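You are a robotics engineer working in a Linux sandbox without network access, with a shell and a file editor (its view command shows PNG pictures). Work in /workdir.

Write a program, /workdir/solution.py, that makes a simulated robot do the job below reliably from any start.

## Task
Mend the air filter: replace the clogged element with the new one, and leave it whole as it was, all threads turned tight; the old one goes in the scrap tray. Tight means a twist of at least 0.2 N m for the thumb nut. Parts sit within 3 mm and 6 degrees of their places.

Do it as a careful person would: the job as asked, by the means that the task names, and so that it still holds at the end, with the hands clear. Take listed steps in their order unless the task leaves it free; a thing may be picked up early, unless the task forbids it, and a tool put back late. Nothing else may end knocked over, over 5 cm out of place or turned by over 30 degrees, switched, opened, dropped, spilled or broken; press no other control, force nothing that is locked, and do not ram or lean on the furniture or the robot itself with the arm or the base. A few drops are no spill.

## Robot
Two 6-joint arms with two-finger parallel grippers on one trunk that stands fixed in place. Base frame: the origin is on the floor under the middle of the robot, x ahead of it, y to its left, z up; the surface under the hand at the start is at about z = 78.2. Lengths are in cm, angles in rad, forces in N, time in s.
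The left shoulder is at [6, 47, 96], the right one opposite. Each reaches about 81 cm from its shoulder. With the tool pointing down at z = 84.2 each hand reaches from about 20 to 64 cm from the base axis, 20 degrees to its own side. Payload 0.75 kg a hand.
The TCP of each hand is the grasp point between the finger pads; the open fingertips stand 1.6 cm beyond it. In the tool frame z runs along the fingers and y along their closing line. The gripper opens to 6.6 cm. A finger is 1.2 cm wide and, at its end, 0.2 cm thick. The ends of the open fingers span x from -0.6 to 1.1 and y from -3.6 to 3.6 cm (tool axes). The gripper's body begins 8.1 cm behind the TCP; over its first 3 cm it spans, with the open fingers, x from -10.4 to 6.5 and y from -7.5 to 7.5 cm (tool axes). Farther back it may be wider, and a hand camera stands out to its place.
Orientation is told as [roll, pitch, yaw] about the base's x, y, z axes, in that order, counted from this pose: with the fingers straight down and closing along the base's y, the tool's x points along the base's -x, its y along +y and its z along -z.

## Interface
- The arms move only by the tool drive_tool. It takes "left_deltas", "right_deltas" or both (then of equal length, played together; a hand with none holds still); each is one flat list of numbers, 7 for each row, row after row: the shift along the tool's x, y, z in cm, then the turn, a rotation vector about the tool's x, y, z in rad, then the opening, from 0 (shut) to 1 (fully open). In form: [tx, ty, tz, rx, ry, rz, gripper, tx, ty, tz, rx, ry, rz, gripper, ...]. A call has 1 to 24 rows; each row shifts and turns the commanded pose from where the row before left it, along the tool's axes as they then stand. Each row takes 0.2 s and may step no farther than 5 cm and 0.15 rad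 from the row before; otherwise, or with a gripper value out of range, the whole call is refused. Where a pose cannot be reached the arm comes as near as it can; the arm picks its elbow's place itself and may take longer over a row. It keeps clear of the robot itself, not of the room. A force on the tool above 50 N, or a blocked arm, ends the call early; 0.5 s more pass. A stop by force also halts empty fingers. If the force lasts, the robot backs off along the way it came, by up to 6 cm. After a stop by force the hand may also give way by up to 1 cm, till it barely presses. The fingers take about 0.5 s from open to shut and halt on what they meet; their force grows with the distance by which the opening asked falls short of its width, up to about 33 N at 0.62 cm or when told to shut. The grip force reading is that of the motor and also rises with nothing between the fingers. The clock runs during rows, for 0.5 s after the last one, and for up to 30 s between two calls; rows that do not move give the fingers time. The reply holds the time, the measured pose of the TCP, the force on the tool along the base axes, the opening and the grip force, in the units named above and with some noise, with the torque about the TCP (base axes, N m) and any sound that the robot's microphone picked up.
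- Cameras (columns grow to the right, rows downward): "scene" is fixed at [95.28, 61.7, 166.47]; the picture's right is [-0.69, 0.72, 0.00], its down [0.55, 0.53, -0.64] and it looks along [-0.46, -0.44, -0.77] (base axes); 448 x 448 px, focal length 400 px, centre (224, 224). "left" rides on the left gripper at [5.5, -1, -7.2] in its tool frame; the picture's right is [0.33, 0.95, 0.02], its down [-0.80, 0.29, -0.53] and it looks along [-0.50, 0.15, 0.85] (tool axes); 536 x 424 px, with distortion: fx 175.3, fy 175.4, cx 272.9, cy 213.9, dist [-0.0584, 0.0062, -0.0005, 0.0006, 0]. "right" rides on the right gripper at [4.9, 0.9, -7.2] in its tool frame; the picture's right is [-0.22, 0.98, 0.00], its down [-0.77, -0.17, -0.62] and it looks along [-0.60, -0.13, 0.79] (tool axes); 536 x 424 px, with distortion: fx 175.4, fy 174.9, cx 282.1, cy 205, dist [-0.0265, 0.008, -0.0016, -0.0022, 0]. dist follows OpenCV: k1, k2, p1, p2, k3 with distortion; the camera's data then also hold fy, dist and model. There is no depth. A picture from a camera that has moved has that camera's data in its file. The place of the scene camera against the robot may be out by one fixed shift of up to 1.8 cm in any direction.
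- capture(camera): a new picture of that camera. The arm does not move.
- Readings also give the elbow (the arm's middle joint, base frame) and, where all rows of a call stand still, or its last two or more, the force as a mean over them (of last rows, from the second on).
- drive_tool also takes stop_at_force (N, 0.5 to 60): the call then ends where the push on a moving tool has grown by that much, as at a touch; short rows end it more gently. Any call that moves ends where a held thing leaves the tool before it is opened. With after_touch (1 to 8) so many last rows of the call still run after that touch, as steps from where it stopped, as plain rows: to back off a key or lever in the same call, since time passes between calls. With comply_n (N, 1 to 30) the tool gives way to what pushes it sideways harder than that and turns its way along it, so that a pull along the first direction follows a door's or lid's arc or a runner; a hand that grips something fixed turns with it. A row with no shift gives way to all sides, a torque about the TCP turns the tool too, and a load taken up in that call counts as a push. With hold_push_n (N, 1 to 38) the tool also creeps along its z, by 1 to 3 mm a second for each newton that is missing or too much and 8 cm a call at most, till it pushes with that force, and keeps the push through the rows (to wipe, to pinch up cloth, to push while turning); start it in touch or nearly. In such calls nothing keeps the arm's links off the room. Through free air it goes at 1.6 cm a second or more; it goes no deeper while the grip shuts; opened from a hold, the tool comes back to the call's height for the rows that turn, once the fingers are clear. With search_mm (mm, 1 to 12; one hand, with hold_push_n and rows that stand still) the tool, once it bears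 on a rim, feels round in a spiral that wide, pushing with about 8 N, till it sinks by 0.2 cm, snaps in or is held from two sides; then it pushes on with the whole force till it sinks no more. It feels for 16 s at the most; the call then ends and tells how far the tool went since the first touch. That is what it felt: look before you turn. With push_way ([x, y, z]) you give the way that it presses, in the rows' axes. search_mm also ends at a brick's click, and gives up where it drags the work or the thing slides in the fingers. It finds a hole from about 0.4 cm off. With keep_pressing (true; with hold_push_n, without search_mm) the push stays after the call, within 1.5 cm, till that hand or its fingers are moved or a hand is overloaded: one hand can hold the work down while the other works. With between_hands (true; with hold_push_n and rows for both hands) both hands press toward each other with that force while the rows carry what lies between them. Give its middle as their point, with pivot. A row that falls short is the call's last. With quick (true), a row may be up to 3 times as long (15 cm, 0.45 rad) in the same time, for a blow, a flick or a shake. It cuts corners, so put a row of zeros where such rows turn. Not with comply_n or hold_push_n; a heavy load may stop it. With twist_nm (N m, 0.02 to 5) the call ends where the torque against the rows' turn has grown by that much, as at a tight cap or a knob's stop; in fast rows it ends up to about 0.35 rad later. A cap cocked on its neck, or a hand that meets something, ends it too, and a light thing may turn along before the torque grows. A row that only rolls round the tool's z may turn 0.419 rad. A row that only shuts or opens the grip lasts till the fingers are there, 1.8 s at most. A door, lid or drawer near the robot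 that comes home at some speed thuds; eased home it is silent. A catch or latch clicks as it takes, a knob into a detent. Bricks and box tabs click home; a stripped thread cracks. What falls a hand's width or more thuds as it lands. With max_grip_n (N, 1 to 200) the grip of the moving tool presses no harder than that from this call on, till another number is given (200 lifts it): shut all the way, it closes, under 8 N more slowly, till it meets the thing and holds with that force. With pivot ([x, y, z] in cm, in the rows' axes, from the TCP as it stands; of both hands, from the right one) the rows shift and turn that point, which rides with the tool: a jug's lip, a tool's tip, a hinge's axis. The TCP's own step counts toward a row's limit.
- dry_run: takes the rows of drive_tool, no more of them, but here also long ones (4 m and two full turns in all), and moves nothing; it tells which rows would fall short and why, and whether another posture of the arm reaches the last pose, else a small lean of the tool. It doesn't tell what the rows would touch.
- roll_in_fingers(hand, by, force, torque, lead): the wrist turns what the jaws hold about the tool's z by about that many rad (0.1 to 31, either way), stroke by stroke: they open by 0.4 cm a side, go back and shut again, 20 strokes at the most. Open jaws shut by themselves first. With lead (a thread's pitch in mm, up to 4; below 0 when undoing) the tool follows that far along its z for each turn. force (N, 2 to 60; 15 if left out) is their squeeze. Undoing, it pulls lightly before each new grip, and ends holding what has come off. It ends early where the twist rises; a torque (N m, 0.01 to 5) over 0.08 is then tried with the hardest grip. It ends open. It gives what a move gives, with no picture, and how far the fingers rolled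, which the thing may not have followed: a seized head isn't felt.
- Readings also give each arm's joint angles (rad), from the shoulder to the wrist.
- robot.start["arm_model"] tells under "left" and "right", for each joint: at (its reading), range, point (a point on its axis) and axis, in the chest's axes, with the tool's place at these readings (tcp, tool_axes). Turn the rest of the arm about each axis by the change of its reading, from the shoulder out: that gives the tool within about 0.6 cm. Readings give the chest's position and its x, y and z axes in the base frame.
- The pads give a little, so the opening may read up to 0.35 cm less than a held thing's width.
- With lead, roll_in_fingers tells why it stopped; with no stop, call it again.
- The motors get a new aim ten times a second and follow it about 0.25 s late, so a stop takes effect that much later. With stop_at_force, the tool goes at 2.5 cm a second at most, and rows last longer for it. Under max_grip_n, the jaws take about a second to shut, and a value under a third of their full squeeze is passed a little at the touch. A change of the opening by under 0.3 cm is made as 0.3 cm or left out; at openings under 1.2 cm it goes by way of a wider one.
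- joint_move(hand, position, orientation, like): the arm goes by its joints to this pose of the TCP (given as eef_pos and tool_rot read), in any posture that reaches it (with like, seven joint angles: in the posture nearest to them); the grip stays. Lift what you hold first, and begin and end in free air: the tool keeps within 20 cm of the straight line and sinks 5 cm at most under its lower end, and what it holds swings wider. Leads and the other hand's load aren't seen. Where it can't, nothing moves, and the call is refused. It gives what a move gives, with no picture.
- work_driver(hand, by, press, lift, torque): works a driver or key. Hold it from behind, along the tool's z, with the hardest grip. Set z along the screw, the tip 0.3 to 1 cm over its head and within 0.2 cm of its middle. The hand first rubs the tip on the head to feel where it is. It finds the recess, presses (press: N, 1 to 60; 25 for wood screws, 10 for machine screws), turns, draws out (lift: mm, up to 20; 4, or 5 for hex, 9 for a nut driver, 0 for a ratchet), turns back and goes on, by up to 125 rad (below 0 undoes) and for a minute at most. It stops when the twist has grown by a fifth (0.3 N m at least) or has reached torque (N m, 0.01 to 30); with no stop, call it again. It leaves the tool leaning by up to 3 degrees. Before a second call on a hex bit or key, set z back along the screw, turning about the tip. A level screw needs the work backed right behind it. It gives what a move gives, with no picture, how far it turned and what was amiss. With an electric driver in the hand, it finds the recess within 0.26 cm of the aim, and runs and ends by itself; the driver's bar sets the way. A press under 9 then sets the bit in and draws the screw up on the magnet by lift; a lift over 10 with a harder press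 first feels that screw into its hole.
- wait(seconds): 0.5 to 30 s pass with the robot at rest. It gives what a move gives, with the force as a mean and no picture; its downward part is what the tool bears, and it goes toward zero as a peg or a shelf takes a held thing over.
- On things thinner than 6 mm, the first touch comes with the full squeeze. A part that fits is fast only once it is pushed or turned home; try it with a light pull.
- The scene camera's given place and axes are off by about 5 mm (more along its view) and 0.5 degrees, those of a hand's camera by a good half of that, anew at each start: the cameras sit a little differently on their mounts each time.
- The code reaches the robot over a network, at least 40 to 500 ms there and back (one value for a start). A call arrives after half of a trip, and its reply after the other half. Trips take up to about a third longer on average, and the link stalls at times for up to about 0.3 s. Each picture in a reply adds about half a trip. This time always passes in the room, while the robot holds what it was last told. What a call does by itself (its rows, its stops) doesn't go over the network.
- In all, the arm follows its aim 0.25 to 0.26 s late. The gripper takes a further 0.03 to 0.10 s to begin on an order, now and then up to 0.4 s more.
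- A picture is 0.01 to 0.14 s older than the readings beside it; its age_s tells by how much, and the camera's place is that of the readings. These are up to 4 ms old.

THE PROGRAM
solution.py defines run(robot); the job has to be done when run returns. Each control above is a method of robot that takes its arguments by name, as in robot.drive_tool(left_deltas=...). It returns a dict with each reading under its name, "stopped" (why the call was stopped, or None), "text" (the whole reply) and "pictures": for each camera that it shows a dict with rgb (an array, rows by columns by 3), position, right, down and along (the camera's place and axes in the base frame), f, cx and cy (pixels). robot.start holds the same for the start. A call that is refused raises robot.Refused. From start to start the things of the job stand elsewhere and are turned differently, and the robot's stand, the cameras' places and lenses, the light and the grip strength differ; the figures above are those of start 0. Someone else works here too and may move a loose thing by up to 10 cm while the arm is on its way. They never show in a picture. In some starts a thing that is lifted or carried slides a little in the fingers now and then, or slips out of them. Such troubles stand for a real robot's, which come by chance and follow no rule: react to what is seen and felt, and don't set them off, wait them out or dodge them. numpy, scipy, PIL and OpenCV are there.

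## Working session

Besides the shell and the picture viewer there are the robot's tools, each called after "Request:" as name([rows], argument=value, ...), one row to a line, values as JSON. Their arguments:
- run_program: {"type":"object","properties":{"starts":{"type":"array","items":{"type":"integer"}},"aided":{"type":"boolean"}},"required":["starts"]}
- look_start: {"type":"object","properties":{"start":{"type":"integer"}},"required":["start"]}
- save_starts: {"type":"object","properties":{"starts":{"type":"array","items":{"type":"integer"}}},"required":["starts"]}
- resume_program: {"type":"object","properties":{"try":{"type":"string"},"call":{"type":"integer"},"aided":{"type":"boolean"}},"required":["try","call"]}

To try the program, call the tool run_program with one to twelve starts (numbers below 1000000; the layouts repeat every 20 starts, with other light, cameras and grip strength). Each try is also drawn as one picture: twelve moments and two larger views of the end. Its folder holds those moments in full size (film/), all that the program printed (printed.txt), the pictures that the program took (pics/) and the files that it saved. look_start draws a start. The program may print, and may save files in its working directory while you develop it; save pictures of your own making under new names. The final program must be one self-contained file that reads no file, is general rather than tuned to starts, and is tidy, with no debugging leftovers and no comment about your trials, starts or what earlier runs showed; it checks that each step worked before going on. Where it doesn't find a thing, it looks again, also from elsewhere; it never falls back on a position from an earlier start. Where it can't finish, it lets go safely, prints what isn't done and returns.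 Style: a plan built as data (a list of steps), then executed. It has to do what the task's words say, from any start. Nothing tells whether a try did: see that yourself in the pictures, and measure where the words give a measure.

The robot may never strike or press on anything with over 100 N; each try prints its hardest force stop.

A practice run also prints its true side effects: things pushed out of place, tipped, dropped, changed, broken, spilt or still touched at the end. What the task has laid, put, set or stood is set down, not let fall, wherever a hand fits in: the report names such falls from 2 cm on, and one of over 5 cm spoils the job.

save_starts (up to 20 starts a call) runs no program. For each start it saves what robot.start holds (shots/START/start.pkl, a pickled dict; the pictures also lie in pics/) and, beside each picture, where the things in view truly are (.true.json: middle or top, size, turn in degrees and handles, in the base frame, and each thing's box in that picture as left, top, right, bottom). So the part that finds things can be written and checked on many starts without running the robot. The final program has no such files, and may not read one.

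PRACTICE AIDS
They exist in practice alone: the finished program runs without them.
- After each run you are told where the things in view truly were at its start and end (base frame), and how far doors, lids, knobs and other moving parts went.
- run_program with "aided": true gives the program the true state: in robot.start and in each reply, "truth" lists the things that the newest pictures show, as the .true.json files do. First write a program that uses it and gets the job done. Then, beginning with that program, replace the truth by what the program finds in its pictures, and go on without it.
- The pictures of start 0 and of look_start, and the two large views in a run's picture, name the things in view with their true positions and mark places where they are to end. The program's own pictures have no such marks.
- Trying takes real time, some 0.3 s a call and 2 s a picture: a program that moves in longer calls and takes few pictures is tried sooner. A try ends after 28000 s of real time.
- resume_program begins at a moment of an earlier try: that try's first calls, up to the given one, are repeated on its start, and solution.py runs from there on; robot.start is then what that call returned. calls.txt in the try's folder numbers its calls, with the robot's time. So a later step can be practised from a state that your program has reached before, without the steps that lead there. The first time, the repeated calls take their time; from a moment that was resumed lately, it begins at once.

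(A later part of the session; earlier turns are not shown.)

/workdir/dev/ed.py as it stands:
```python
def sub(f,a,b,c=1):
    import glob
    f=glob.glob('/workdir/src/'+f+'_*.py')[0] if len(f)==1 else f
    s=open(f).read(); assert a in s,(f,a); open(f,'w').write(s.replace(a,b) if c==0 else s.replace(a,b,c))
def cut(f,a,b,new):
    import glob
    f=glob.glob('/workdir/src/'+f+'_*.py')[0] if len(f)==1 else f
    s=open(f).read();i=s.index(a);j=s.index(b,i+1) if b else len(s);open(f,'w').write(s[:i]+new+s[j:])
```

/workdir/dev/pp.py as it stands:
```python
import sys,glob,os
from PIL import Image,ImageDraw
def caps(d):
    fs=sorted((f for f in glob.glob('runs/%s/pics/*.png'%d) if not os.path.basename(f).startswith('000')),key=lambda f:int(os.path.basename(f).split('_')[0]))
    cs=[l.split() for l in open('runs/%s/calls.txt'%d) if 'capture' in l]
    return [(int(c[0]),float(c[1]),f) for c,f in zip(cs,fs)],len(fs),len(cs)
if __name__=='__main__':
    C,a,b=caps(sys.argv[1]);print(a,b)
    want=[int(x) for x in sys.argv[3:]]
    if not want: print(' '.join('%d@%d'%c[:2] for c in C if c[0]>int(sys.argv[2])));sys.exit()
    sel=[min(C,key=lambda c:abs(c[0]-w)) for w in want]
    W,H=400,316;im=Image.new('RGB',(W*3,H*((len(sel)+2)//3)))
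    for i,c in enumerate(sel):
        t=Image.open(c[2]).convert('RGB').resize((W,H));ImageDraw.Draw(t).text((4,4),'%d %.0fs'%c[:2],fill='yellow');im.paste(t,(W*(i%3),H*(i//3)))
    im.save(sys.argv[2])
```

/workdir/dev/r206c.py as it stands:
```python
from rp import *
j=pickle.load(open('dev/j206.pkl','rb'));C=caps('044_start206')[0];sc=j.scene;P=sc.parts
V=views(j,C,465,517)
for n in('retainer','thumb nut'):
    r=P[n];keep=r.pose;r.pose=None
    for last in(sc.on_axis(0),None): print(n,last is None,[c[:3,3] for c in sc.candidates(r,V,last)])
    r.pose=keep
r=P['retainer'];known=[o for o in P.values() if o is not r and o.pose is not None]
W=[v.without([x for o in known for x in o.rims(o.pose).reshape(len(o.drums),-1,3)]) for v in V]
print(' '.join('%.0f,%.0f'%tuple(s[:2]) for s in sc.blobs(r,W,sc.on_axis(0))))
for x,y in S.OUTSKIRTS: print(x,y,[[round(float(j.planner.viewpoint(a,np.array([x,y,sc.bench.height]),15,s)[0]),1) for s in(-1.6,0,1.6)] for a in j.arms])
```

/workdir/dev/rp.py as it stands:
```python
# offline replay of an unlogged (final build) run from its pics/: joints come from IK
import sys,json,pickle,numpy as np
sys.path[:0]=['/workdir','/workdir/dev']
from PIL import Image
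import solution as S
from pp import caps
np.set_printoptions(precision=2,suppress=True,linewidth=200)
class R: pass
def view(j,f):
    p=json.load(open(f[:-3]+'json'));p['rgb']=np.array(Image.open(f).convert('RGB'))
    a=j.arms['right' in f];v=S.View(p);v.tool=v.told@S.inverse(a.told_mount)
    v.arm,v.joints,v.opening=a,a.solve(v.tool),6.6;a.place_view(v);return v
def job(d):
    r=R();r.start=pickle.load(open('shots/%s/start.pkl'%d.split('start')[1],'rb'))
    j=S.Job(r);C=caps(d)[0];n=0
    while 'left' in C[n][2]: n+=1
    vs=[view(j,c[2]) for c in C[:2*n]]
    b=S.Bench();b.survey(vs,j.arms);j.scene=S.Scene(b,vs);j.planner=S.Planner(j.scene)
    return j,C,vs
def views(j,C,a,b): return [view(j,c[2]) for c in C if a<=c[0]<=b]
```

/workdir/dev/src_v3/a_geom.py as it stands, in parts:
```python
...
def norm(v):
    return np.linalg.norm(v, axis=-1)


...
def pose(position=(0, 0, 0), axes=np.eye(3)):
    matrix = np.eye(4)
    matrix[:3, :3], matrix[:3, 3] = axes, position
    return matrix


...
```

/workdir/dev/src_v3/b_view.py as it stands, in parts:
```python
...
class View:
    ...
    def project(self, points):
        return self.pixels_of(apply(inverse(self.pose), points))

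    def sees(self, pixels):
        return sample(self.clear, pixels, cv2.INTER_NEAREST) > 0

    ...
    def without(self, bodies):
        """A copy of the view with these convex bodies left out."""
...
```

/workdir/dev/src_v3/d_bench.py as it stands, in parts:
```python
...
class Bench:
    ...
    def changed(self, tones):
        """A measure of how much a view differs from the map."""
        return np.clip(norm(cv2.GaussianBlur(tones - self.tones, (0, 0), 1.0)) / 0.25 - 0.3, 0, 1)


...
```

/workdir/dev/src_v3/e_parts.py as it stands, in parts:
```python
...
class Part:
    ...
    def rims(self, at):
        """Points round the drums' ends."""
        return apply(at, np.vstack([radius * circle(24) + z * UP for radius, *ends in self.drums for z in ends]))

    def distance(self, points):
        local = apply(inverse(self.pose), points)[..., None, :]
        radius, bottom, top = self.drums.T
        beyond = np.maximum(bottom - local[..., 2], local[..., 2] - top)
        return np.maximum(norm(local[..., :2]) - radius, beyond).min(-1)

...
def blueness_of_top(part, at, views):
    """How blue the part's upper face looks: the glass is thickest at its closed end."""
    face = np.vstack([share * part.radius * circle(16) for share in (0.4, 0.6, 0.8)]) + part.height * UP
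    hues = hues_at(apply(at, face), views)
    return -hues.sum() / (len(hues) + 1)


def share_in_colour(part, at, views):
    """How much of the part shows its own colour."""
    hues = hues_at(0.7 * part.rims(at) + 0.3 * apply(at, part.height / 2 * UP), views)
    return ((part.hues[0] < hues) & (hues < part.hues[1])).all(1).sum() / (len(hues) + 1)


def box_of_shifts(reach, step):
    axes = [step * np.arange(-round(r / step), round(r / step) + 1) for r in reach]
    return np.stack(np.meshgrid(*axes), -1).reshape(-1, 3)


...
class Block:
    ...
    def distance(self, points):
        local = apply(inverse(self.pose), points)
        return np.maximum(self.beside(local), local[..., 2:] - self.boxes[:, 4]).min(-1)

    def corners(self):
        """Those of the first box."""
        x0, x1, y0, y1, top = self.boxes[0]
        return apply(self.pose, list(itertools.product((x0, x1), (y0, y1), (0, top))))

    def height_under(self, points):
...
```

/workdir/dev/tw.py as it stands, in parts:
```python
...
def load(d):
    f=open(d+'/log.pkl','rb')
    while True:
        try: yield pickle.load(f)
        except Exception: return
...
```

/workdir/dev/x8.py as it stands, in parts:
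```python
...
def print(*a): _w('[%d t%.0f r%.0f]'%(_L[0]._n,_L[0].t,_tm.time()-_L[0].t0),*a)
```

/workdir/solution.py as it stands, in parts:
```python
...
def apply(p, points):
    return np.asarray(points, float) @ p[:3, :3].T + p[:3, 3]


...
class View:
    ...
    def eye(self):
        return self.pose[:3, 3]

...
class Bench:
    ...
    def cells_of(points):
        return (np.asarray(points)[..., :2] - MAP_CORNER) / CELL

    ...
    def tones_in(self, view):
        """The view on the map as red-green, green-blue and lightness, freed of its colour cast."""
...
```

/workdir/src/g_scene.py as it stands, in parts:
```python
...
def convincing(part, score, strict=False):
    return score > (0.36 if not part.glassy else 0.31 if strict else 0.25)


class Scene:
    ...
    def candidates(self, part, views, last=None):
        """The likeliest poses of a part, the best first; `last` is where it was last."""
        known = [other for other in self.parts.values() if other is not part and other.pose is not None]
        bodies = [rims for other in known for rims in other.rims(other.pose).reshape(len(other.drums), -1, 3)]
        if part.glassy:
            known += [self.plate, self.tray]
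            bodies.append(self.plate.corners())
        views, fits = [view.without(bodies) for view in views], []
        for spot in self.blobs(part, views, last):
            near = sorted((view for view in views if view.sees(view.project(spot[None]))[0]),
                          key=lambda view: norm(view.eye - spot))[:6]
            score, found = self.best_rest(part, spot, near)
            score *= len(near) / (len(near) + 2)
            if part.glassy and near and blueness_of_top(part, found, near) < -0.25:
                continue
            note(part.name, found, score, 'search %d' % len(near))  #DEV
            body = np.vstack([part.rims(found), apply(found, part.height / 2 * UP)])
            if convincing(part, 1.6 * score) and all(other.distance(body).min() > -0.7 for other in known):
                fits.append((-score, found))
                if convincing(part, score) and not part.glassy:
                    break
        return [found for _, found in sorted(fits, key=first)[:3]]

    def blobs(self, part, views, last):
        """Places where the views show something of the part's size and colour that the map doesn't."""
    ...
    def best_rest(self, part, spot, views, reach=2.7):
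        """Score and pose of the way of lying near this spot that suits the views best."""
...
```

```bash
cd /workdir && cat src/j_job.py
```

```text
# ---------------------------------------------------------------- the job

ATTEMPTS = 20
STROKES = 16
STROKE = 2.65                               # the wrist rolls this far to either side
LEAST_THREAD = 0.46                         # the nut rises at least this far till it is free
NEARLY_HOME = 0.33
FOLLOW = 4                                  # N; the push on a nut that runs freely
SLIDING_GRIP = 24                           # N
TIGHT = 0.2                                 # N m
MOST_SHIFT = 3.9                            # by which the filter may be left out of its place
MOST_TURN = 0.42                            # by which the filter may turn along on the bench


def hold_down(level):
    """The push on the nut, in N, that keeps the filter from turning along."""
    return min(18 + 7 * level, 46)


class Job(Handler):
    """The steps of the plan.  Each one is repeated until the pictures show that it worked."""

    def insist(self, part, attempt, done):
        """Try until done, looking for the part anew after each try and each mishap."""
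        troubled, mishaps = False, 0
        for _ in range(ATTEMPTS):
            try:
                self.recover() if troubled else attempt()
                self.find(part, in_doubt=troubled and mishaps % 3 == 0)
                troubled = False
                if done():
                    return
            except (Failure, self.robot.Refused) as trouble:
                print(f'  {trouble}')
                troubled, mishaps = True, mishaps + 1
        raise DeadEnd(f'too many tries with the {part.name}')

    def back_off(self):
        """Stop pressing, and go straight up as far as the arm allows."""
        arm = self.arm
        if arm:
            arm.relax()
            if not self.held and arm.opening > 0.5:
                arm.set_grip(min(FULL_OPENING, arm.opening + 2.5))
            lowest = self.held.rims(arm.pose @ self.grip)[:, 2].min() if self.held else arm.pose[2, 3] - TIP
            rises = np.arange(1, self.scene.bench.height + TRAVEL_HEIGHT - lowest)
            rise = max([0] + [z for z in rises if np.isfinite(arm.strain(shifted(arm.aim, z * UP)))])
            arm.move_by(rise * UP, speed=4)
            self.check(None)

    def recover(self):
        self.back_off()
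        self.find(self.scene.base)
        if self.held:
            self.deliver('bench')

    # steps
    def survey(self):
        """Calibrate the arms and find everything."""
        for last in (False, True):
            try:
                views = self.tour()
                for arm in self.arms:
                    mounts = np.array([inverse(view.tool) @ view.told for view in views if view.arm is arm])
                    axes = Rotation.from_matrix(mounts[:, :3, :3]).mean().as_matrix()
                    arm.told_mount = pose(mounts[:, :3, 3].mean(0), axes)
                bench = Bench()
                bench.survey(views, self.arms)
                self.scene = Scene(bench, views)
                break
            except Failure as trouble:
                if last:
                    raise DeadEnd(trouble)
        self.planner = Planner(self.scene)
        spare = self.scene.parts['new element']
        spare.pose = next(iter(self.scene.candidates(spare, views)), None)
        self.find(spare)

    def move(self, name, goal):
        """Carry a part to 'bench', 'scrap tray' or 'filter'."""
        part = self.scene.parts[name]

        def attempt():
            if self.pick(part, goal):
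                self.deliver(goal)
            else:
                self.fetch(part)

        self.insist(part, attempt, lambda: self.arrived(part, goal))

    def arrived(self, part, goal):
        scene = self.scene
        if goal == 'bench':
            return not scene.on_stud(part) and scene.base.distance(part.middle) > part.radius + 2 and part.tilt < 0.15
        if goal == 'scrap tray':
            self.find_tray()
            local = apply(inverse(scene.tray.pose), part.middle)
            return (abs(local) < np.r_[scene.tray.boxes[0, [1, 3]] - 1, part.height / 2 + 1]).all()
        off = part.middle - scene.on_axis(part.rest + part.height / 2)
        return norm(off[:2]) < 0.26 and off[2] < 0.22 and part.tilt < (0.2 if part is scene.nut else 0.09)

    def deliveries(self, arm, part, grip, goal, spots):
        """Cost, tool pose and whether it is over the stud, for the goal or else a place on the way."""
        scene, planner = self.scene, self.planner
        if goal != 'bench':
            threaded = goal == 'filter'
            spot = scene.on_axis(part.rest) if threaded else apply(scene.tray.pose, 0.4 * UP)
            cost, tool = planner.placement(arm, part, grip, spot, threaded, (0,) if threaded else (0, 0.25, np.pi / 2))
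            if np.isfinite(cost):
                return cost, tool, threaded
        tilts = sorted((0, 0.2, 0.4, np.pi / 2, np.pi) + ((0.6, 0.8, 1.15, 2.2, 2.7) if part.squat else ()))
        best = (np.inf, None, False)
        for extra, spot in spots:
            cost, tool = planner.placement(arm, part, grip, spot, False, tilts)
            best = min(best, (cost + extra + 8 * (goal != 'bench'), tool, False), key=first)
        return best

    def nearest_arm(self, thing):
        return min(self.arms, key=lambda arm: norm(arm.shoulder - thing.pose[:3, 3]))

    def spots_for(self, arm, part, goal):
        end = self.scene.tray if goal == 'scrap tray' else self.scene.base
        return list(self.planner.free_spots(part, {arm, self.nearest_arm(end)}))

    def pick(self, part, goal):
        """Take a part in the grip that suits its goal best; tells whether there is one."""
        best = (np.inf, None, None)
        for arm in sorted(self.arms, key=lambda each: norm(each.shoulder - part.middle)):
            spots = self.spots_for(arm, part, goal)
            for cost, tool, grip in sorted(self.planner.grasps(arm, part), key=first):
                cost += 0.3 * (arm is not self.arm)
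                if cost < best[0]:
                    best = min(best, (cost + self.deliveries(arm, part, grip, goal, spots)[0], arm, tool), key=first)
        _, arm, tool = best
        if arm:
            note('pick ' + arm.name, tool @ pose(axes=FINGERS_DOWN), best[0], 'slope %.2f' % tool[2, 1])  #DEV
            self.use(arm)
            self.take(part, tool)
        return arm is not None

    def fetch(self, part):
        """Bring a part that lies awkwardly to a handier spot."""
        cost, tool, opening, arm = min(((*self.planner.any_grasp(arm, part), arm) for arm in self.arms), key=first)
        if self.scene.on_stud(part) or not np.isfinite(cost):
            raise Failure(f'no hand gets at the {part.name}')
        note('fetch ' + arm.name, tool @ pose(axes=FINGERS_DOWN), cost)  #DEV
        self.use(arm)
        self.take_anyhow(part, tool, opening)
        self.deliver('bench')

    def deliver(self, goal):
        if goal == 'scrap tray':
            tray = copy.copy(self.scene.tray)
            tray.find(self.scene.bench, self.look(tray.pose[:3, 3], 20), self.scene.open)
            note('tray', tray.pose, tray.score)  #DEV
            if norm((tray.pose - self.scene.tray.pose)[:3, 3]) > 2.2:
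                self.scene.tray.pose = tray.pose
        part = self.held
        cost, tool, threaded = self.deliveries(self.arm, part, self.grip, goal, self.spots_for(self.arm, part, goal))
        if not np.isfinite(cost):
            raise DeadEnd(f'there is no room for the {part.name}')
        note('put', tool @ pose(axes=FINGERS_DOWN), cost)  #DEV
        self.thread_on(tool) if threaded else self.set_down(tool)

    def find_tray(self):
        scene = self.scene
        if not (scene.tray.find(scene.bench, self.look(scene.tray.pose[:3, 3], 19, (-2.1, 0, 2.1)), scene.open)
                or scene.tray.find(scene.bench, self.tour(), scene.open)):
            raise DeadEnd('the scrap tray is nowhere to be seen')
        note('tray', self.scene.tray.pose, self.scene.tray.score)  #DEV

    # the thumb nut
    def tool_on_axis(self, arm, height, spin=0.0, lean=0.0, shift=np.zeros(3)):
        """The pose that pinches the filter at this height."""
        pinch = self.scene.on_axis(height) + shift
        axes = hand_axes(arm.heading_to(pinch), lean, spin)
        return pose(pinch - axes @ PINCH, axes)

    def nut_tool(self, arm, spin=0.0, shift=np.zeros(3)):
        """The pose that turns the nut, high enough for the fingertips not to rub on the bowl."""
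        nut = self.scene.nut
        return self.tool_on_axis(arm, nut.seat + self.scene.proud(nut) + nut.hold[1] + 0.2, spin, shift=shift)

    def within_reach(self):
        """Take up the arm that can turn the nut, sliding the filter a little nearer to it if need be."""
        scene = self.scene
        others = [thing for thing in scene.things() if thing not in scene.whole_filter()]
        sole = apply(scene.plate.pose, box_of_shifts((6.4, 4.8, 0), 1.6))
        options = []
        for arm, shift in itertools.product(self.arms, box_of_shifts((12, 12, 0), 0.75)):
            cost = 0.2 * norm(shift) + 0.25 * shift.any() + 3 * max(0, norm(shift) - MOST_SHIFT)
            if np.isfinite(arm.strain(self.nut_tool(arm, shift=shift + 2.5 * UP))):
                room = min(np.min([thing.distance(sole + shift) for thing in others]), 1.5)
                cost += arm.strain(self.nut_tool(arm, shift=shift)) + 4 * (1.5 - room) * shift.any()
                options.append((cost, arm, shift))
        if not options:
            raise DeadEnd('the filter is out of reach')
        _, arm, shift = min(options, key=first)
        if shift.any():
            self.slide_filter(arm, shift)
            self.find(scene.nut)
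        self.use(arm)

    def slide_filter(self, arm, shift):
        """Push the filter over the bench, holding it by the bowl; where it tips instead, ease it down again."""
        scene, planner, bowl = self.scene, self.planner, self.scene.parts['bowl']

        def cost(tool):
            return 0.3 * tool[2, 3] + max(planner.cost(arm, tool, 6, ignore=[bowl]),
                                          planner.cost(arm, shifted(tool, shift), 7, ignore=scene.whole_filter()))

        tool = min((self.tool_on_axis(arm, height, lean=lean)
                    for height in (6, 7, 8) for lean in np.arange(0.3, 1.2, 0.1)), key=cost)
        if not np.isfinite(cost(tool)):
            raise Failure('no hand gets at the filter')
        note('shift', pose(shift) @ pose(axes=tool[:3, :3] @ FINGERS_DOWN), cost(tool) - 0.3 * tool[2, 3])  #DEV
        self.use(arm)
        self.approach(bowl, tool, 6)
        self.shut_on(bowl, SLIDING_GRIP)
        start, aim = arm.pose, arm.aim
        for way in np.linspace(np.zeros(3), shift, int(norm(shift) / 0.8) + 2)[1:]:
            self.check(arm.follow([shifted(aim, way)], speed=2.5, press=3))
            note('filter', arm.photo().pose * 0 + arm.pose, arm.pose[2, 3] - start[2, 3], 'leg')  #DEV
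            if arm.pose[2, 3] > start[2, 3] + 0.28:
                print('  the filter tips rather than slides')
                self.check(arm.follow([aim], speed=2.5, press=3))
                break
        self.check(arm.relax())
        scene.shift_filter((arm.pose - start)[:3, 3] * [1, 1, 0])
        self.check(arm.set_grip(FULL_OPENING) or arm.move_by(7 * UP, speed=6))

    def check_nut_grip(self):
        if self.arm.opening < self.scene.nut.hold[0]:
            raise Failure('the fingers slid off the thumb nut')

    def stroke(self, way, press, twist):
        """Grip the nut, press the filter down by it, twist, and look how high it then stands."""
        arm, nut = self.arm, self.scene.nut
        self.close_in(self.nut_tool(arm, -way * STROKE), 0.07)
        self.shut_on(nut, 200)
        self.check(arm.move_by(np.zeros(3), press=press))
        twist()
        self.check_nut_grip()
        self.check(arm.move_by(np.zeros(3)) or arm.set_grip(self.planner.opening_for(nut)))
        views = [arm.photo()]
        if abs(arm.joints[5] + way * STROKE) < 1:
            self.check(arm.roll_to(0))
            views.append(arm.photo())
        self.check(arm.roll_to(-way * STROKE))
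        views.append(arm.photo())
        if not self.scene.refit(nut, views):
            raise Failure('the thumb nut is not where it was')
        return views

    def unscrew(self):
        """Turn the nut till it has risen through its thread and rises no more."""
        scene = self.scene
        self.find(scene.nut)
        heights, runs = [scene.proud(scene.nut)], [False]      # after each full stroke; whether each was full

        def free():
            return len(heights) > 3 and heights[-1] > LEAST_THREAD and heights[-1] - heights[-3] < 0.07

        def undo():
            """Break the nut loose under the push, then spin it for as long as it doesn't drag on the filter."""
            arm = self.arm
            if arm.press > FOLLOW:
                self.check(arm.roll_to(STROKE - 0.8) or arm.move_by(np.zeros(3), press=FOLLOW))
            for spin in np.linspace(arm.joints_for(arm.aim)[5] - 0.25, -STROKE, 8):
                self.check(arm.roll_to(spin))
                if abs(arm.twist) > TIGHT + 0.03 * runs.count(False):
                    note('drag', arm.pose, arm.twist)  #DEV
                    break
            runs.append(spin == -STROKE)

        def attempt():
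            self.within_reach()
            self.approach(scene.nut, self.nut_tool(self.arm, STROKE), 2.5)
            for _ in range(STROKES):
                rising = runs[-1] and heights[-1] > heights[0] + 0.04 * (len(heights) - 2)
                self.stroke(-1, FOLLOW if rising or heights[-1] > NEARLY_HOME else hold_down(len(runs)), undo)
                if runs[-1]:
                    heights.append(scene.proud(scene.nut))
                note('proud', scene.nut.pose, heights[-1])  #DEV
                if free():
                    break
            self.check(self.arm.move_by(2 * UP))

        self.insist(scene.nut, attempt, free)
        scene.nut.rest = scene.nut.seat + max(heights[-3:])

    def tighten(self):
        """Run the nut down its thread and twist it home, with a margin while the filter holds still."""
        scene, idle, twists, turns = self.scene, [0.1], [0.0], [0.0, 0.0]

        def seats_by(spin, rate=0.55):
            return self.arm.roll_to(spin, rate, twist_nm=0.75 * TIGHT) or self.arm.twist > np.median(idle) + 0.09

        def run_down():
            self.check(self.arm.roll_to(STROKE))
            idle.append(abs(self.arm.twist))

        def push():
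            """Hard where the filter has just turned along; else light by turns, since the pads then slip less."""
            if turns[-1] - turns[-2] > 0.06:
                return hold_down(4)
            return hold_down(2) if len(twists) % 2 else FOLLOW + 8

        def twist_home():
            """Seat the nut; if it resists a fresh grip at once, turn on in short steps.

            The twist that counts is the one beyond the wrist's friction that came three times.
            """
            arm, felt = self.arm, [0.0] * 6
            if seats_by(0.6 - STROKE, 0.2):
                self.check(arm.move_by(np.zeros(3), press=push()))
                for spin in arm.joints_for(arm.aim)[5] + np.arange(0.04, max(0.21, MOST_TURN - turns[-1]), 0.04):
                    self.check(arm.roll_to(spin))
                    felt = sorted(felt + [arm.twist - np.median(idle)])
                    note('thumb nut', pose([arm.reading[arm.name + '_ft_force'][2], apply(arm.pose, TIP * UP)[2] - scene.on_axis(scene.nut.seat)[2], np.median(idle)]), arm.twist - np.median(idle), 'twist')  #DEV
                    if felt[-3] > 2 * TIGHT or felt[-6] > 1.2 * TIGHT:
                        break
                self.check_nut_grip()
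                twists.append(felt[-3])
            elif not seats_by(0):
                seats_by(STROKE)

        def tight():
            return max(twists) > 1.2 * TIGHT and scene.proud(scene.nut) < NEARLY_HOME

        def attempt():
            self.within_reach()
            self.approach(scene.nut, self.nut_tool(self.arm, -STROKE), 2)
            for _ in range(STROKES):
                if scene.proud(scene.nut) > NEARLY_HOME:
                    self.stroke(1, FOLLOW + 3, run_down)
                else:
                    turns.append(scene.filter_turn(self.stroke(1, hold_down(0), twist_home)))
                    note('filter', scene.base.pose, np.degrees(turns[-1]), 'turned')  #DEV
                note('proud', scene.nut.pose, scene.proud(scene.nut))  #DEV
                if tight() and (max(twists) > 1.8 * TIGHT or len(twists) > 3 or turns[-1] > MOST_TURN / 2):
                    break
            self.check(self.arm.move_by(2.5 * UP))

        self.insist(scene.nut, attempt, tight)
        print(f'  twisted with {max(twists):.2f} N m')

    def put_back(self):
        """Return the filter to its place if it has been drawn far from there."""
        scene = self.scene

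        def in_place():
            return norm(scene.home - scene.on_axis(0)) < MOST_SHIFT

        def attempt():
            self.slide_filter(self.nearest_arm(scene.base), scene.home - scene.on_axis(0))

        if not in_place():
            self.insist(scene.nut, attempt, in_place)

    def withdraw(self):
        self.use(None)

    def let_go(self):
        """Put down what is held, on the spot if there is no better place, and take the hand away."""
        def on_the_spot():
            part = self.held
            drop = part.rims(part.pose)[:, 2].min() - self.scene.support(part, part.middle)
            self.arm.move_by(-drop * UP, speed=2.5, stop_at_force=12)
            self.release(3)

        for step in (self.back_off, lambda: self.held and self.deliver('bench'), lambda: self.held and on_the_spot(),
                     self.back_off, self.withdraw):
            try:
                step()
            except (Failure, DeadEnd, self.robot.Refused) as trouble:
                print(f'  {trouble}')


PLAN = [
    ('find the filter, the new element and the tray', Job.survey),
    ('unscrew the thumb nut', Job.unscrew),
    ('lay the thumb nut aside', Job.move, 'thumb nut', 'bench'),
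    ('lay the bowl aside', Job.move, 'bowl', 'bench'),
    ('lay the retainer aside', Job.move, 'retainer', 'bench'),
    ('put the clogged element in the scrap tray', Job.move, 'clogged element', 'scrap tray'),
    ('fit the new element', Job.move, 'new element', 'filter'),
    ('fit the retainer', Job.move, 'retainer', 'filter'),
    ('fit the bowl', Job.move, 'bowl', 'filter'),
    ('put the thumb nut on', Job.move, 'thumb nut', 'filter'),
    ('tighten the thumb nut', Job.tighten),
    ('leave the filter in its place', Job.put_back),
    ('take the hands clear', Job.withdraw),
]


def run(robot):
    job = Job(robot)
    for index, (what, step, *details) in enumerate(PLAN):
        print(what)
        try:
            step(job, *details)
        except (Failure, DeadEnd, robot.Refused) as trouble:
            job.let_go()
            print(f'Stopped: {trouble}. Not done: ' + '; '.join(entry[0] for entry in PLAN[index:]))
            return
    print('The filter is mended.')
```

```bash
cd /workdir && cat > dev/r206d.py <<'EOF'
from rp import *
import cv2
j=pickle.load(open('dev/j206.pkl','rb'));C=caps('044_start206')[0];sc=j.scene;P=sc.parts
V=views(j,C,465,517);print(len(V))
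b=sc.bench
rows=[]
for v in V:
    t,c=b.tones_in(v)
    for nm,p in(('ret',np.array([62,22.5,b.height+2])),('tray',S.apply(sc.tray.pose,[7.2,0,2.])),('tray',S.apply(sc.tray.pose,[0,0,.4])),('nut',P['thumb nut'].middle)):
        g=v.eye+(p-v.eye)*(b.height-v.eye[2])/(p-v.eye)[2];cc=b.cells_of(g).round().astype(int)
        if 0<=cc[0]<t.shape[1] and 0<=cc[1]<t.shape[0] and c[cc[1],cc[0]]: rows.append((nm,t[cc[1],cc[0]]))
for nm in('ret','tray','nut'): print(nm,np.array([r[1] for r in rows if r[0]==nm]))
EOF
python dev/r206d.py; diff dev/final_v2.py solution.py | head -300
```

```text
18
ret [[-0.06 -0.04  0.02]
 [-0.02 -0.02  0.07]
 [ 0.42  0.28  0.09]
 [ 0.4   0.26  0.16]
 [ 0.43  0.36  0.22]
 [ 0.41  0.3   0.21]]
tray [[ 0.18 -0.03  0.22]
 [ 0.17  0.31 -0.95]
 [ 0.18 -0.03  0.25]
 [ 0.16  0.28 -0.93]
 [ 0.37  0.08  0.04]
 [ 0.14  0.31 -0.48]
 [ 0.41  0.07  0.11]
 [ 0.25  0.26 -0.62]
 [ 0.45  0.05  0.11]
 [ 0.25  0.05  0.12]
 [ 0.15  0.31 -0.85]
 [ 0.4   0.06  0.14]
 [ 0.3   0.22 -0.54]
 [ 0.44 -0.05  0.09]
 [ 0.68 -0.12  0.04]
 [ 0.14  0.02 -0.16]
 [ 0.57 -0.11 -0.03]
 [ 0.08  0.03 -0.29]
 [ 0.16  0.31 -0.59]
 [ 0.44  0.15 -0.38]]
nut [[ 0.09  0.65 -0.12]
 [ 0.08  0.23 -0.38]
 [ 0.09  0.6  -0.24]
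 [ 0.09  0.63 -0.21]
 [ 0.11  0.69 -0.46]
 [ 0.03  0.08 -0.09]
 [ 0.1   0.66 -0.32]
 [ 0.1   0.63 -0.17]
 [ 0.09  0.68 -0.15]
 [ 0.08  0.68 -0.16]
 [ 0.1   0.68 -0.17]]
992a993
>         self.home = self.on_axis(0)
1043a1045,1047
>     def whole_filter(self):
>         return [self.plate] + [part for part in self.parts.values() if self.on_stud(part)]
> 
1045,1046c1049,1050
<         for part in [part for part in self.parts.values() if self.on_stud(part)]:
<             part.pose = shifted(part.pose, by)
---
>         for thing in self.whole_filter():
>             thing.pose = shifted(thing.pose, by)
1158c1162,1166
<         """Places where the views show something of the part's size that the map doesn't."""
---
>         """Places where the views show something of the part's size and colour that the map doesn't."""
>         def new(tones):
>             warmth = np.clip((tones[..., 0] + tones[..., 1] - 0.2) / 0.5, 0.2, 1) if part.hues else 1
>             return warmth * self.bench.changed(tones)
> 
1160c1168
<         votes = self.bench.votes(views, self.bench.changed, middle) ** (1 if part.glassy else 2)
---
>         votes = self.bench.votes(views, new, middle) ** (1 if part.glassy else 2)
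1165c1173
<         for _ in range(8):
---
>         for _ in range(20 if last is None else 8):
1376a1385
> OUTSKIRTS = [(36, -38), (56, -38), (63, -14), (63, 12), (63, 28), (34, 30)]
1482,1485c1491,1492
<         for wide in (False, True, True):
<             if wide or last is None:
<                 views = self.tour()
<             else:
---
>         for where in ('nearby', 'all over', 'outskirts'):
>             if where == 'nearby' and last is not None:
1486a1494,1497
>             else:
>                 views = self.tour()
>             for x, y in OUTSKIRTS if where == 'outskirts' else ():
>                 views += self.look(np.array([x, y, scene.bench.height]), 15, (-1.6, 0, 1.6))
1490c1501
<                 for part.pose in scene.candidates(part, views, last):
---
>                 for part.pose in scene.candidates(part, views, None if where == 'outskirts' else last):
1637a1649
> SLIDING_GRIP = 24                           # N
1638a1651
> MOST_SHIFT = 3.9                            # by which the filter may be left out of its place
1744a1758,1760
>     def nearest_arm(self, thing):
>         return min(self.arms, key=lambda arm: norm(arm.shoulder - thing.pose[:3, 3]))
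> 
1747,1748c1763
<         nearest = min(self.arms, key=lambda each: norm(each.shoulder - end.pose[:3, 3]))
<         return list(self.planner.free_spots(part, {arm, nearest}))
---
>         return list(self.planner.free_spots(part, {arm, self.nearest_arm(end)}))
1806,1808c1821,1822
<         scene, planner, bowl = self.scene, self.planner, self.scene.parts['bowl']
<         whole = [scene.plate] + [part for part in scene.parts.values() if scene.on_stud(part)]
<         others = [thing for thing in scene.things() if thing not in whole]
---
>         scene = self.scene
>         others = [thing for thing in scene.things() if thing not in scene.whole_filter()]
1812c1826
<             cost = 0.2 * norm(shift) + 0.25 * shift.any() + 3 * max(0, norm(shift) - 3.9)
---
>             cost = 0.2 * norm(shift) + 0.25 * shift.any() + 3 * max(0, norm(shift) - MOST_SHIFT)
1820d1833
<         self.use(arm)
1822,1829c1835
<             tools = [self.tool_on_axis(arm, height, lean=lean)
<                      for height in (6, 7, 8) for lean in np.arange(0.3, 1.2, 0.1)]
<             tool = min(tools, key=lambda tool: planner.cost(arm, tool, 6, ignore=[bowl]) + 0.3 * tool[2, 3])
<             self.approach(bowl, tool, 6)
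<             self.shut_on(bowl, CARRYING_GRIP)
<             self.check(arm.move_by(shift, speed=2.5, press=3) or arm.relax())
<             self.check(arm.set_grip(FULL_OPENING) or arm.move_by(7 * UP, speed=6))
<             scene.shift_filter(shift)
---
>             self.slide_filter(arm, shift)
1830a1837,1867
>         self.use(arm)
> 
>     def slide_filter(self, arm, shift):
>         """Push the filter over the bench, holding it by the bowl; where it tips instead, ease it down again."""
>         scene, planner, bowl = self.scene, self.planner, self.scene.parts['bowl']
> 
>         def cost(tool):
>             return 0.3 * tool[2, 3] + max(planner.cost(arm, tool, 6, ignore=[bowl]),
>                                           planner.cost(arm, shifted(tool, shift), 7, ignore=scene.whole_filter()))
> 
>         tool = min((self.tool_on_axis(arm, height, lean=lean)
>                     for height in (6, 7, 8) for lean in np.arange(0.3, 1.2, 0.1)), key=cost)
>         if not np.isfinite(cost(tool)):
>             raise Failure('no hand gets at the filter')
>         self.use(arm)
>         self.approach(bowl, tool, 6)
>         self.shut_on(bowl, SLIDING_GRIP)
>         start, aim = arm.pose, arm.aim
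>         for way in np.linspace(np.zeros(3), shift, int(norm(shift) / 0.8) + 2)[1:]:
>             self.check(arm.follow([shifted(aim, way)], speed=2.5, press=3))
>             if arm.pose[2, 3] > start[2, 3] + 0.28:
>                 print('  the filter tips rather than slides')
>                 self.check(arm.follow([aim], speed=2.5, press=3))
>                 break
>         self.check(arm.relax())
>         scene.shift_filter((arm.pose - start)[:3, 3] * [1, 1, 0])
>         self.check(arm.set_grip(FULL_OPENING) or arm.move_by(7 * UP, speed=6))
> 
>     def check_nut_grip(self):
>         if self.arm.opening < self.scene.nut.hold[0]:
>             raise Failure('the fingers slid off the thumb nut')
1839,1840c1876
<         if arm.opening < nut.hold[0]:
<             raise Failure('the fingers slid off the thumb nut')
---
>         self.check_nut_grip()
1856c1892
<         heights = [scene.proud(scene.nut)]
---
>         heights, runs = [scene.proud(scene.nut)], [False]      # after each full stroke; whether each was full
1861a1898
>             """Break the nut loose under the push, then spin it for as long as it doesn't drag on the filter."""
1865c1902,1906
<             self.check(arm.roll_to(-STROKE))
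---
>             for spin in np.linspace(arm.joints_for(arm.aim)[5] - 0.25, -STROKE, 8):
>                 self.check(arm.roll_to(spin))
>                 if abs(arm.twist) > TIGHT + 0.03 * runs.count(False):
>                     break
>             runs.append(spin == -STROKE)
1871,1873c1912,1915
<                 loose = heights[-1] > min(heights[0] + 0.14, NEARLY_HOME)
<                 self.stroke(-1, FOLLOW if loose else hold_down(len(heights)), undo)
<                 heights.append(scene.proud(scene.nut))
---
>                 rising = runs[-1] and heights[-1] > heights[0] + 0.04 * (len(heights) - 2)
>                 self.stroke(-1, FOLLOW if rising or heights[-1] > NEARLY_HOME else hold_down(len(runs)), undo)
>                 if runs[-1]:
>                     heights.append(scene.proud(scene.nut))
1910a1953
>                 self.check_nut_grip()
1932a1976,1988
>     def put_back(self):
>         """Return the filter to its place if it has been drawn far from there."""
>         scene = self.scene
> 
>         def in_place():
>             return norm(scene.home - scene.on_axis(0)) < MOST_SHIFT
> 
>         def attempt():
>             self.slide_filter(self.nearest_arm(scene.base), scene.home - scene.on_axis(0))
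> 
>         if not in_place():
>             self.insist(scene.nut, attempt, in_place)
> 
1963a2020
>     ('leave the filter in its place', Job.put_back),
```

```bash
cd /workdir/dev && cat > /tmp/e.py <<'EOF'
from ed import *
sub('g',"warmth = np.clip((tones[..., 0] + tones[..., 1] - 0.2) / 0.5, 0.2, 1) if part.hues else 1\n            return warmth * self.bench.changed(tones)",
"yellowness = np.clip((tones[..., 1] - 0.1) / 0.2, 0.3, 1) if part.hues else 1\n            return yellowness * self.bench.changed(tones)")
sub('e','''        """Those of the first box."""
        x0, x1, y0, y1, top = self.boxes[0]
        return apply(self.pose, list(itertools.product((x0, x1), (y0, y1), (0, top))))
''','''        """Those of each box."""
        return [apply(self.pose, list(itertools.product((x0, x1), (y0, y1), (0, top))))
                for x0, x1, y0, y1, top in self.boxes]
''')
sub('g','''        if part.glassy:
            known += [self.plate, self.tray]
            bodies.append(self.plate.corners())
''','''        bodies += self.tray.corners()[1:]
        if part.glassy:
            known += [self.plate, self.tray]
            bodies += self.plate.corners()[:1]
''')
sub('i',"(63, 12), (63, 28), (34, 30)","(63, 10), (59, 24), (34, 30)")
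EOF
PYTHONPATH=. python /tmp/e.py; cd ..; grep -n "corners()" src/*; python dev/final.py; time python dev/r206c.py
```

```text
src/g_scene.py:198:        bodies += self.tray.corners()[1:]
src/g_scene.py:201:            bodies += self.plate.corners()[:1]
once ['run']
attrs never read set()
undefined {'trouble'}
2036 lines; long: []
[]
retainer False [array([51.08, 23.27, 81.32]), array([54.67, -8.92, 80.56])]
retainer True [array([53.02, 42.53, 79.66]), array([54.72, -8.97, 80.48]), array([ 71.59, -23.77,  79.83])]
thumb nut False [array([38.19, 17.13, 78.28])]
thumb nut True [array([38.19, 17.13, 78.28])]
49,23 49,3 50,26 64,23 44,12 46,24 56,-11 52,7
36 -38 [[2.0, 2.0, 2.5], [0.0, 0.0, 0.0]]
56 -38 [[inf, inf, inf], [0.0, 0.0, 0.0]]
63 -14 [[inf, inf, inf], [0.4, 0.4, 0.4]]
63 10 [[0.8, 0.8, 0.8], [2.0, 2.0, 2.0]]
59 24 [[1.3, 1.1, 1.1], [3.0, 2.4, 3.4]]
34 30 [[0.3, 0.0, 0.0], [2.5, 2.5, 2.5]]
real	2m7.427s
user	2m12.721s
sys	0m0.636s
```

```bash
cd /workdir && cat dev/r206b.py; cat > dev/r206e.py <<'EOF'
from rp import *
import time
j=pickle.load(open('dev/j206.pkl','rb'));C=caps('044_start206')[0];sc=j.scene;P=sc.parts
V=views(j,C,465,517)
print({n:(None if p.pose is None else p.middle) for n,p in P.items()}, sc.tray.pose[:3,3])
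r=P['retainer'];r.pose=None;known=[o for o in P.values() if o is not r and o.pose is not None]
W=[v.without([x for o in known for x in o.rims(o.pose).reshape(len(o.drums),-1,3)]+sc.tray.corners()[1:]) for v in V]
for spot in sc.blobs(r,W,None):
    near=sorted((v for v in W if v.sees(v.project(spot[None]))[0]),key=lambda v:S.norm(v.eye-spot))[:6]
    t=time.time();s,f=sc.best_rest(r,spot,near)
    print(spot[:2],len(near),round(s,2),S.apply(f,r.height/2*S.UP),f[:3,2],round(S.share_in_colour(r,f,near),2),round(time.time()-t,1))
EOF
python dev/r206e.py; tail -30 runs/044_start206/printed.txt
```

```text
from rp import *
j=pickle.load(open('dev/j206.pkl','rb'));C=caps('044_start206')[0];sc=j.scene;P=sc.parts;r=P['retainer']
for a,b in((441,450),(465,517)):
    V=views(j,C,a,b)
    known=[o for o in P.values() if o is not r and o.pose is not None]
    for tag,kn in(('masked',known),('glass open',[o for o in known if not o.glassy])):
        bodies=[x for o in kn for x in o.rims(o.pose).reshape(len(o.drums),-1,3)]
        W=[v.without(bodies) for v in V]
        B=list(sc.blobs(r,W,sc.on_axis(0)));print(a,tag,len(V),' '.join('%.0f,%.0f'%tuple(s[:2]) for s in B))
        spot=np.array([63.5,23.4,79.6])
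        near=sorted((v for v in W if v.sees(v.project(spot[None]))[0]),key=lambda v:S.norm(v.eye-spot))[:6]
        s,f=sc.best_rest(r,spot,near);print('   ',len(near),'%.2f'%s,f[:3,3],f[:3,2])
r.pose=f
for a in j.arms: print(a.name,sorted(round(g[0],1) for g in j.planner.grasps(a,r))[:4],j.planner.any_grasp(a,r)[0])
{'base': array([45.49,  7.18, 84.6 ]), 'clogged element': array([ 49.63, -16.39,  81.17]), 'new element': array([45.49,  7.18, 84.82]), 'retainer': None, 'bowl': array([58.47, 24.14, 81.81]), 'thumb nut': array([38.17, 17.13, 79.01])} [ 49.75 -19.    78.33]
[49.12 23.5 ] 6 0.26 [52.15 23.95 81.27] [0.78 0.08 0.62] 0.0 3.6
[64.12 22.75] 5 0.43 [62.22 22.82 80.29] [0.4  0.91 0.12] 0.97 2.7
[50.25 26.38] 6 0.3 [52.31 24.25 80.77] [0.83 0.05 0.56] 0.0 5.9
[46.12 23.62] 6 0.21 [43.82 23.05 80.62] [0.88 0.08 0.47] 0.0 3.6
[48.62  3.12] 6 0.23 [49.77  4.64 79.51] [ 0.08  0.4  -0.91] 0.0 5.7
[54.62 -8.12] 6 0.32 [54.02 -9.15 80.07] [-0.84 -0.21 -0.5 ] 0.18 3.4
[43.5  11.88] 6 0.19 [45.83 12.28 79.3 ] [ 0.12 -0.15 -0.98] 0.0 5.0
[51.88  6.75] 6 0.21 [50.1   4.7  79.09] [-0.06  0.08 -0.99] 0.0 5.4
[ 65.12 -37.38] 6 0.08 [ 62.62 -39.13  79.41] [-0.68 -0.01 -0.73] 0.04 3.5
[50.12 -8.12] 6 0.24 [49.14 -7.92 79.99] [-0.21  0.89 -0.41] 0.06 3.4
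[50.   20.62] 6 0.27 [52.76 22.69 80.7 ] [ 0.88 -0.04  0.47] 0.04 3.5
[56.75 45.62] 6 0.32 [53.64 42.61 80.22] [0.74 0.1  0.67] 0.0 3.4
[ 69.12 -26.25] 5 0.33 [ 72.17 -23.59  80.4 ] [0.7  0.22 0.68] 0.0 2.7
[27.88 13.12] 6 0.17 [30.7  10.36 80.46] [-0.98 -0.18  0.  ] 0.0 3.4
[ 36. -32.] 6 0.17 [ 37.22 -31.43  80.34] [-0.93 -0.17 -0.31] 0.0 3.4
[ 44.12 -10.5 ] 6 0.3 [45.25 -8.75 80.06] [-0.21  0.91 -0.36] 0.0 3.5
[47.38 -9.5 ] 6 0.19 [49.17 -8.02 80.14] [-0.12  0.95 -0.28] 0.06 3.6
[40.5  7. ] 6 0.31 [41.5   6.16 80.11] [0.87 0.44 0.21] 0.0 5.0
[39.12  9.88] 6 0.31 [40.36  7.06 80.86] [0.85 0.47 0.24] 0.0 6.0
[27.75 16.12] 6 0.21 [30.37 18.45 80.19] [0.98 0.16 0.1 ] 0.0 3.6
find the filter, the new element and the tray
unscrew the thumb nut
lay the thumb nut aside
  the thumb nut slipped out of the fingers
  the thumb nut slipped out of the fingers
lay the bowl aside
lay the retainer aside
put the clogged element in the scrap tray
fit the new element
fit the retainer
  the retainer slipped out of the fingers
Stopped: the retainer is nowhere to be seen. Not done: fit the retainer; fit the bowl; put the thumb nut on; tighten the thumb nut; leave the filter in its place; take the hands clear
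```

```bash
cd /workdir/dev && cat > /tmp/e.py <<'EOF'
from ed import *
sub('g','''            if part.glassy and near and blueness_of_top(part, found, near) < -0.25:
                continue
''','''            if not in_its_colour(part, found, near):
                continue
''')
sub('g','''            if convincing(part, 1.6 * score) and all(other.distance(body).min() > -0.7 for other in known):
''','''            overlap = -min(other.distance(body).min() for other in known)
            if convincing(part, 1.6 * score) and overlap < (1.3 if part.hues else 0.7):
''')
sub('e','''def box_of_shifts(''','''def in_its_colour(part, at, views):
    if part.glassy:
        return blueness_of_top(part, at, views) > -0.25
    return not part.hues or share_in_colour(part, at, views) > 0.2


def box_of_shifts(''')
EOF
PYTHONPATH=. python /tmp/e.py; cd ..; python dev/final.py; time python dev/r206c.py
```

```text
once ['run']
attrs never read set()
undefined {'trouble'}
2043 lines; long: []
[]
retainer False [array([61.89, 22.07, 80.18])]
retainer True [array([61.88, 22.07, 80.19])]
thumb nut False [array([38.19, 17.13, 78.28])]
thumb nut True [array([38.19, 17.13, 78.28])]
49,23 49,3 50,26 64,23 44,12 46,24 56,-11 52,7
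36 -38 [[2.0, 2.0, 2.5], [0.0, 0.0, 0.0]]
56 -38 [[inf, inf, inf], [0.0, 0.0, 0.0]]
63 -14 [[inf, inf, inf], [0.4, 0.4, 0.4]]
63 10 [[0.8, 0.8, 0.8], [2.0, 2.0, 2.0]]
59 24 [[1.3, 1.1, 1.1], [3.0, 2.4, 3.4]]
34 30 [[0.3, 0.0, 0.0], [2.5, 2.5, 2.5]]
real	2m14.034s
user	2m19.510s
sys	0m0.611s
```

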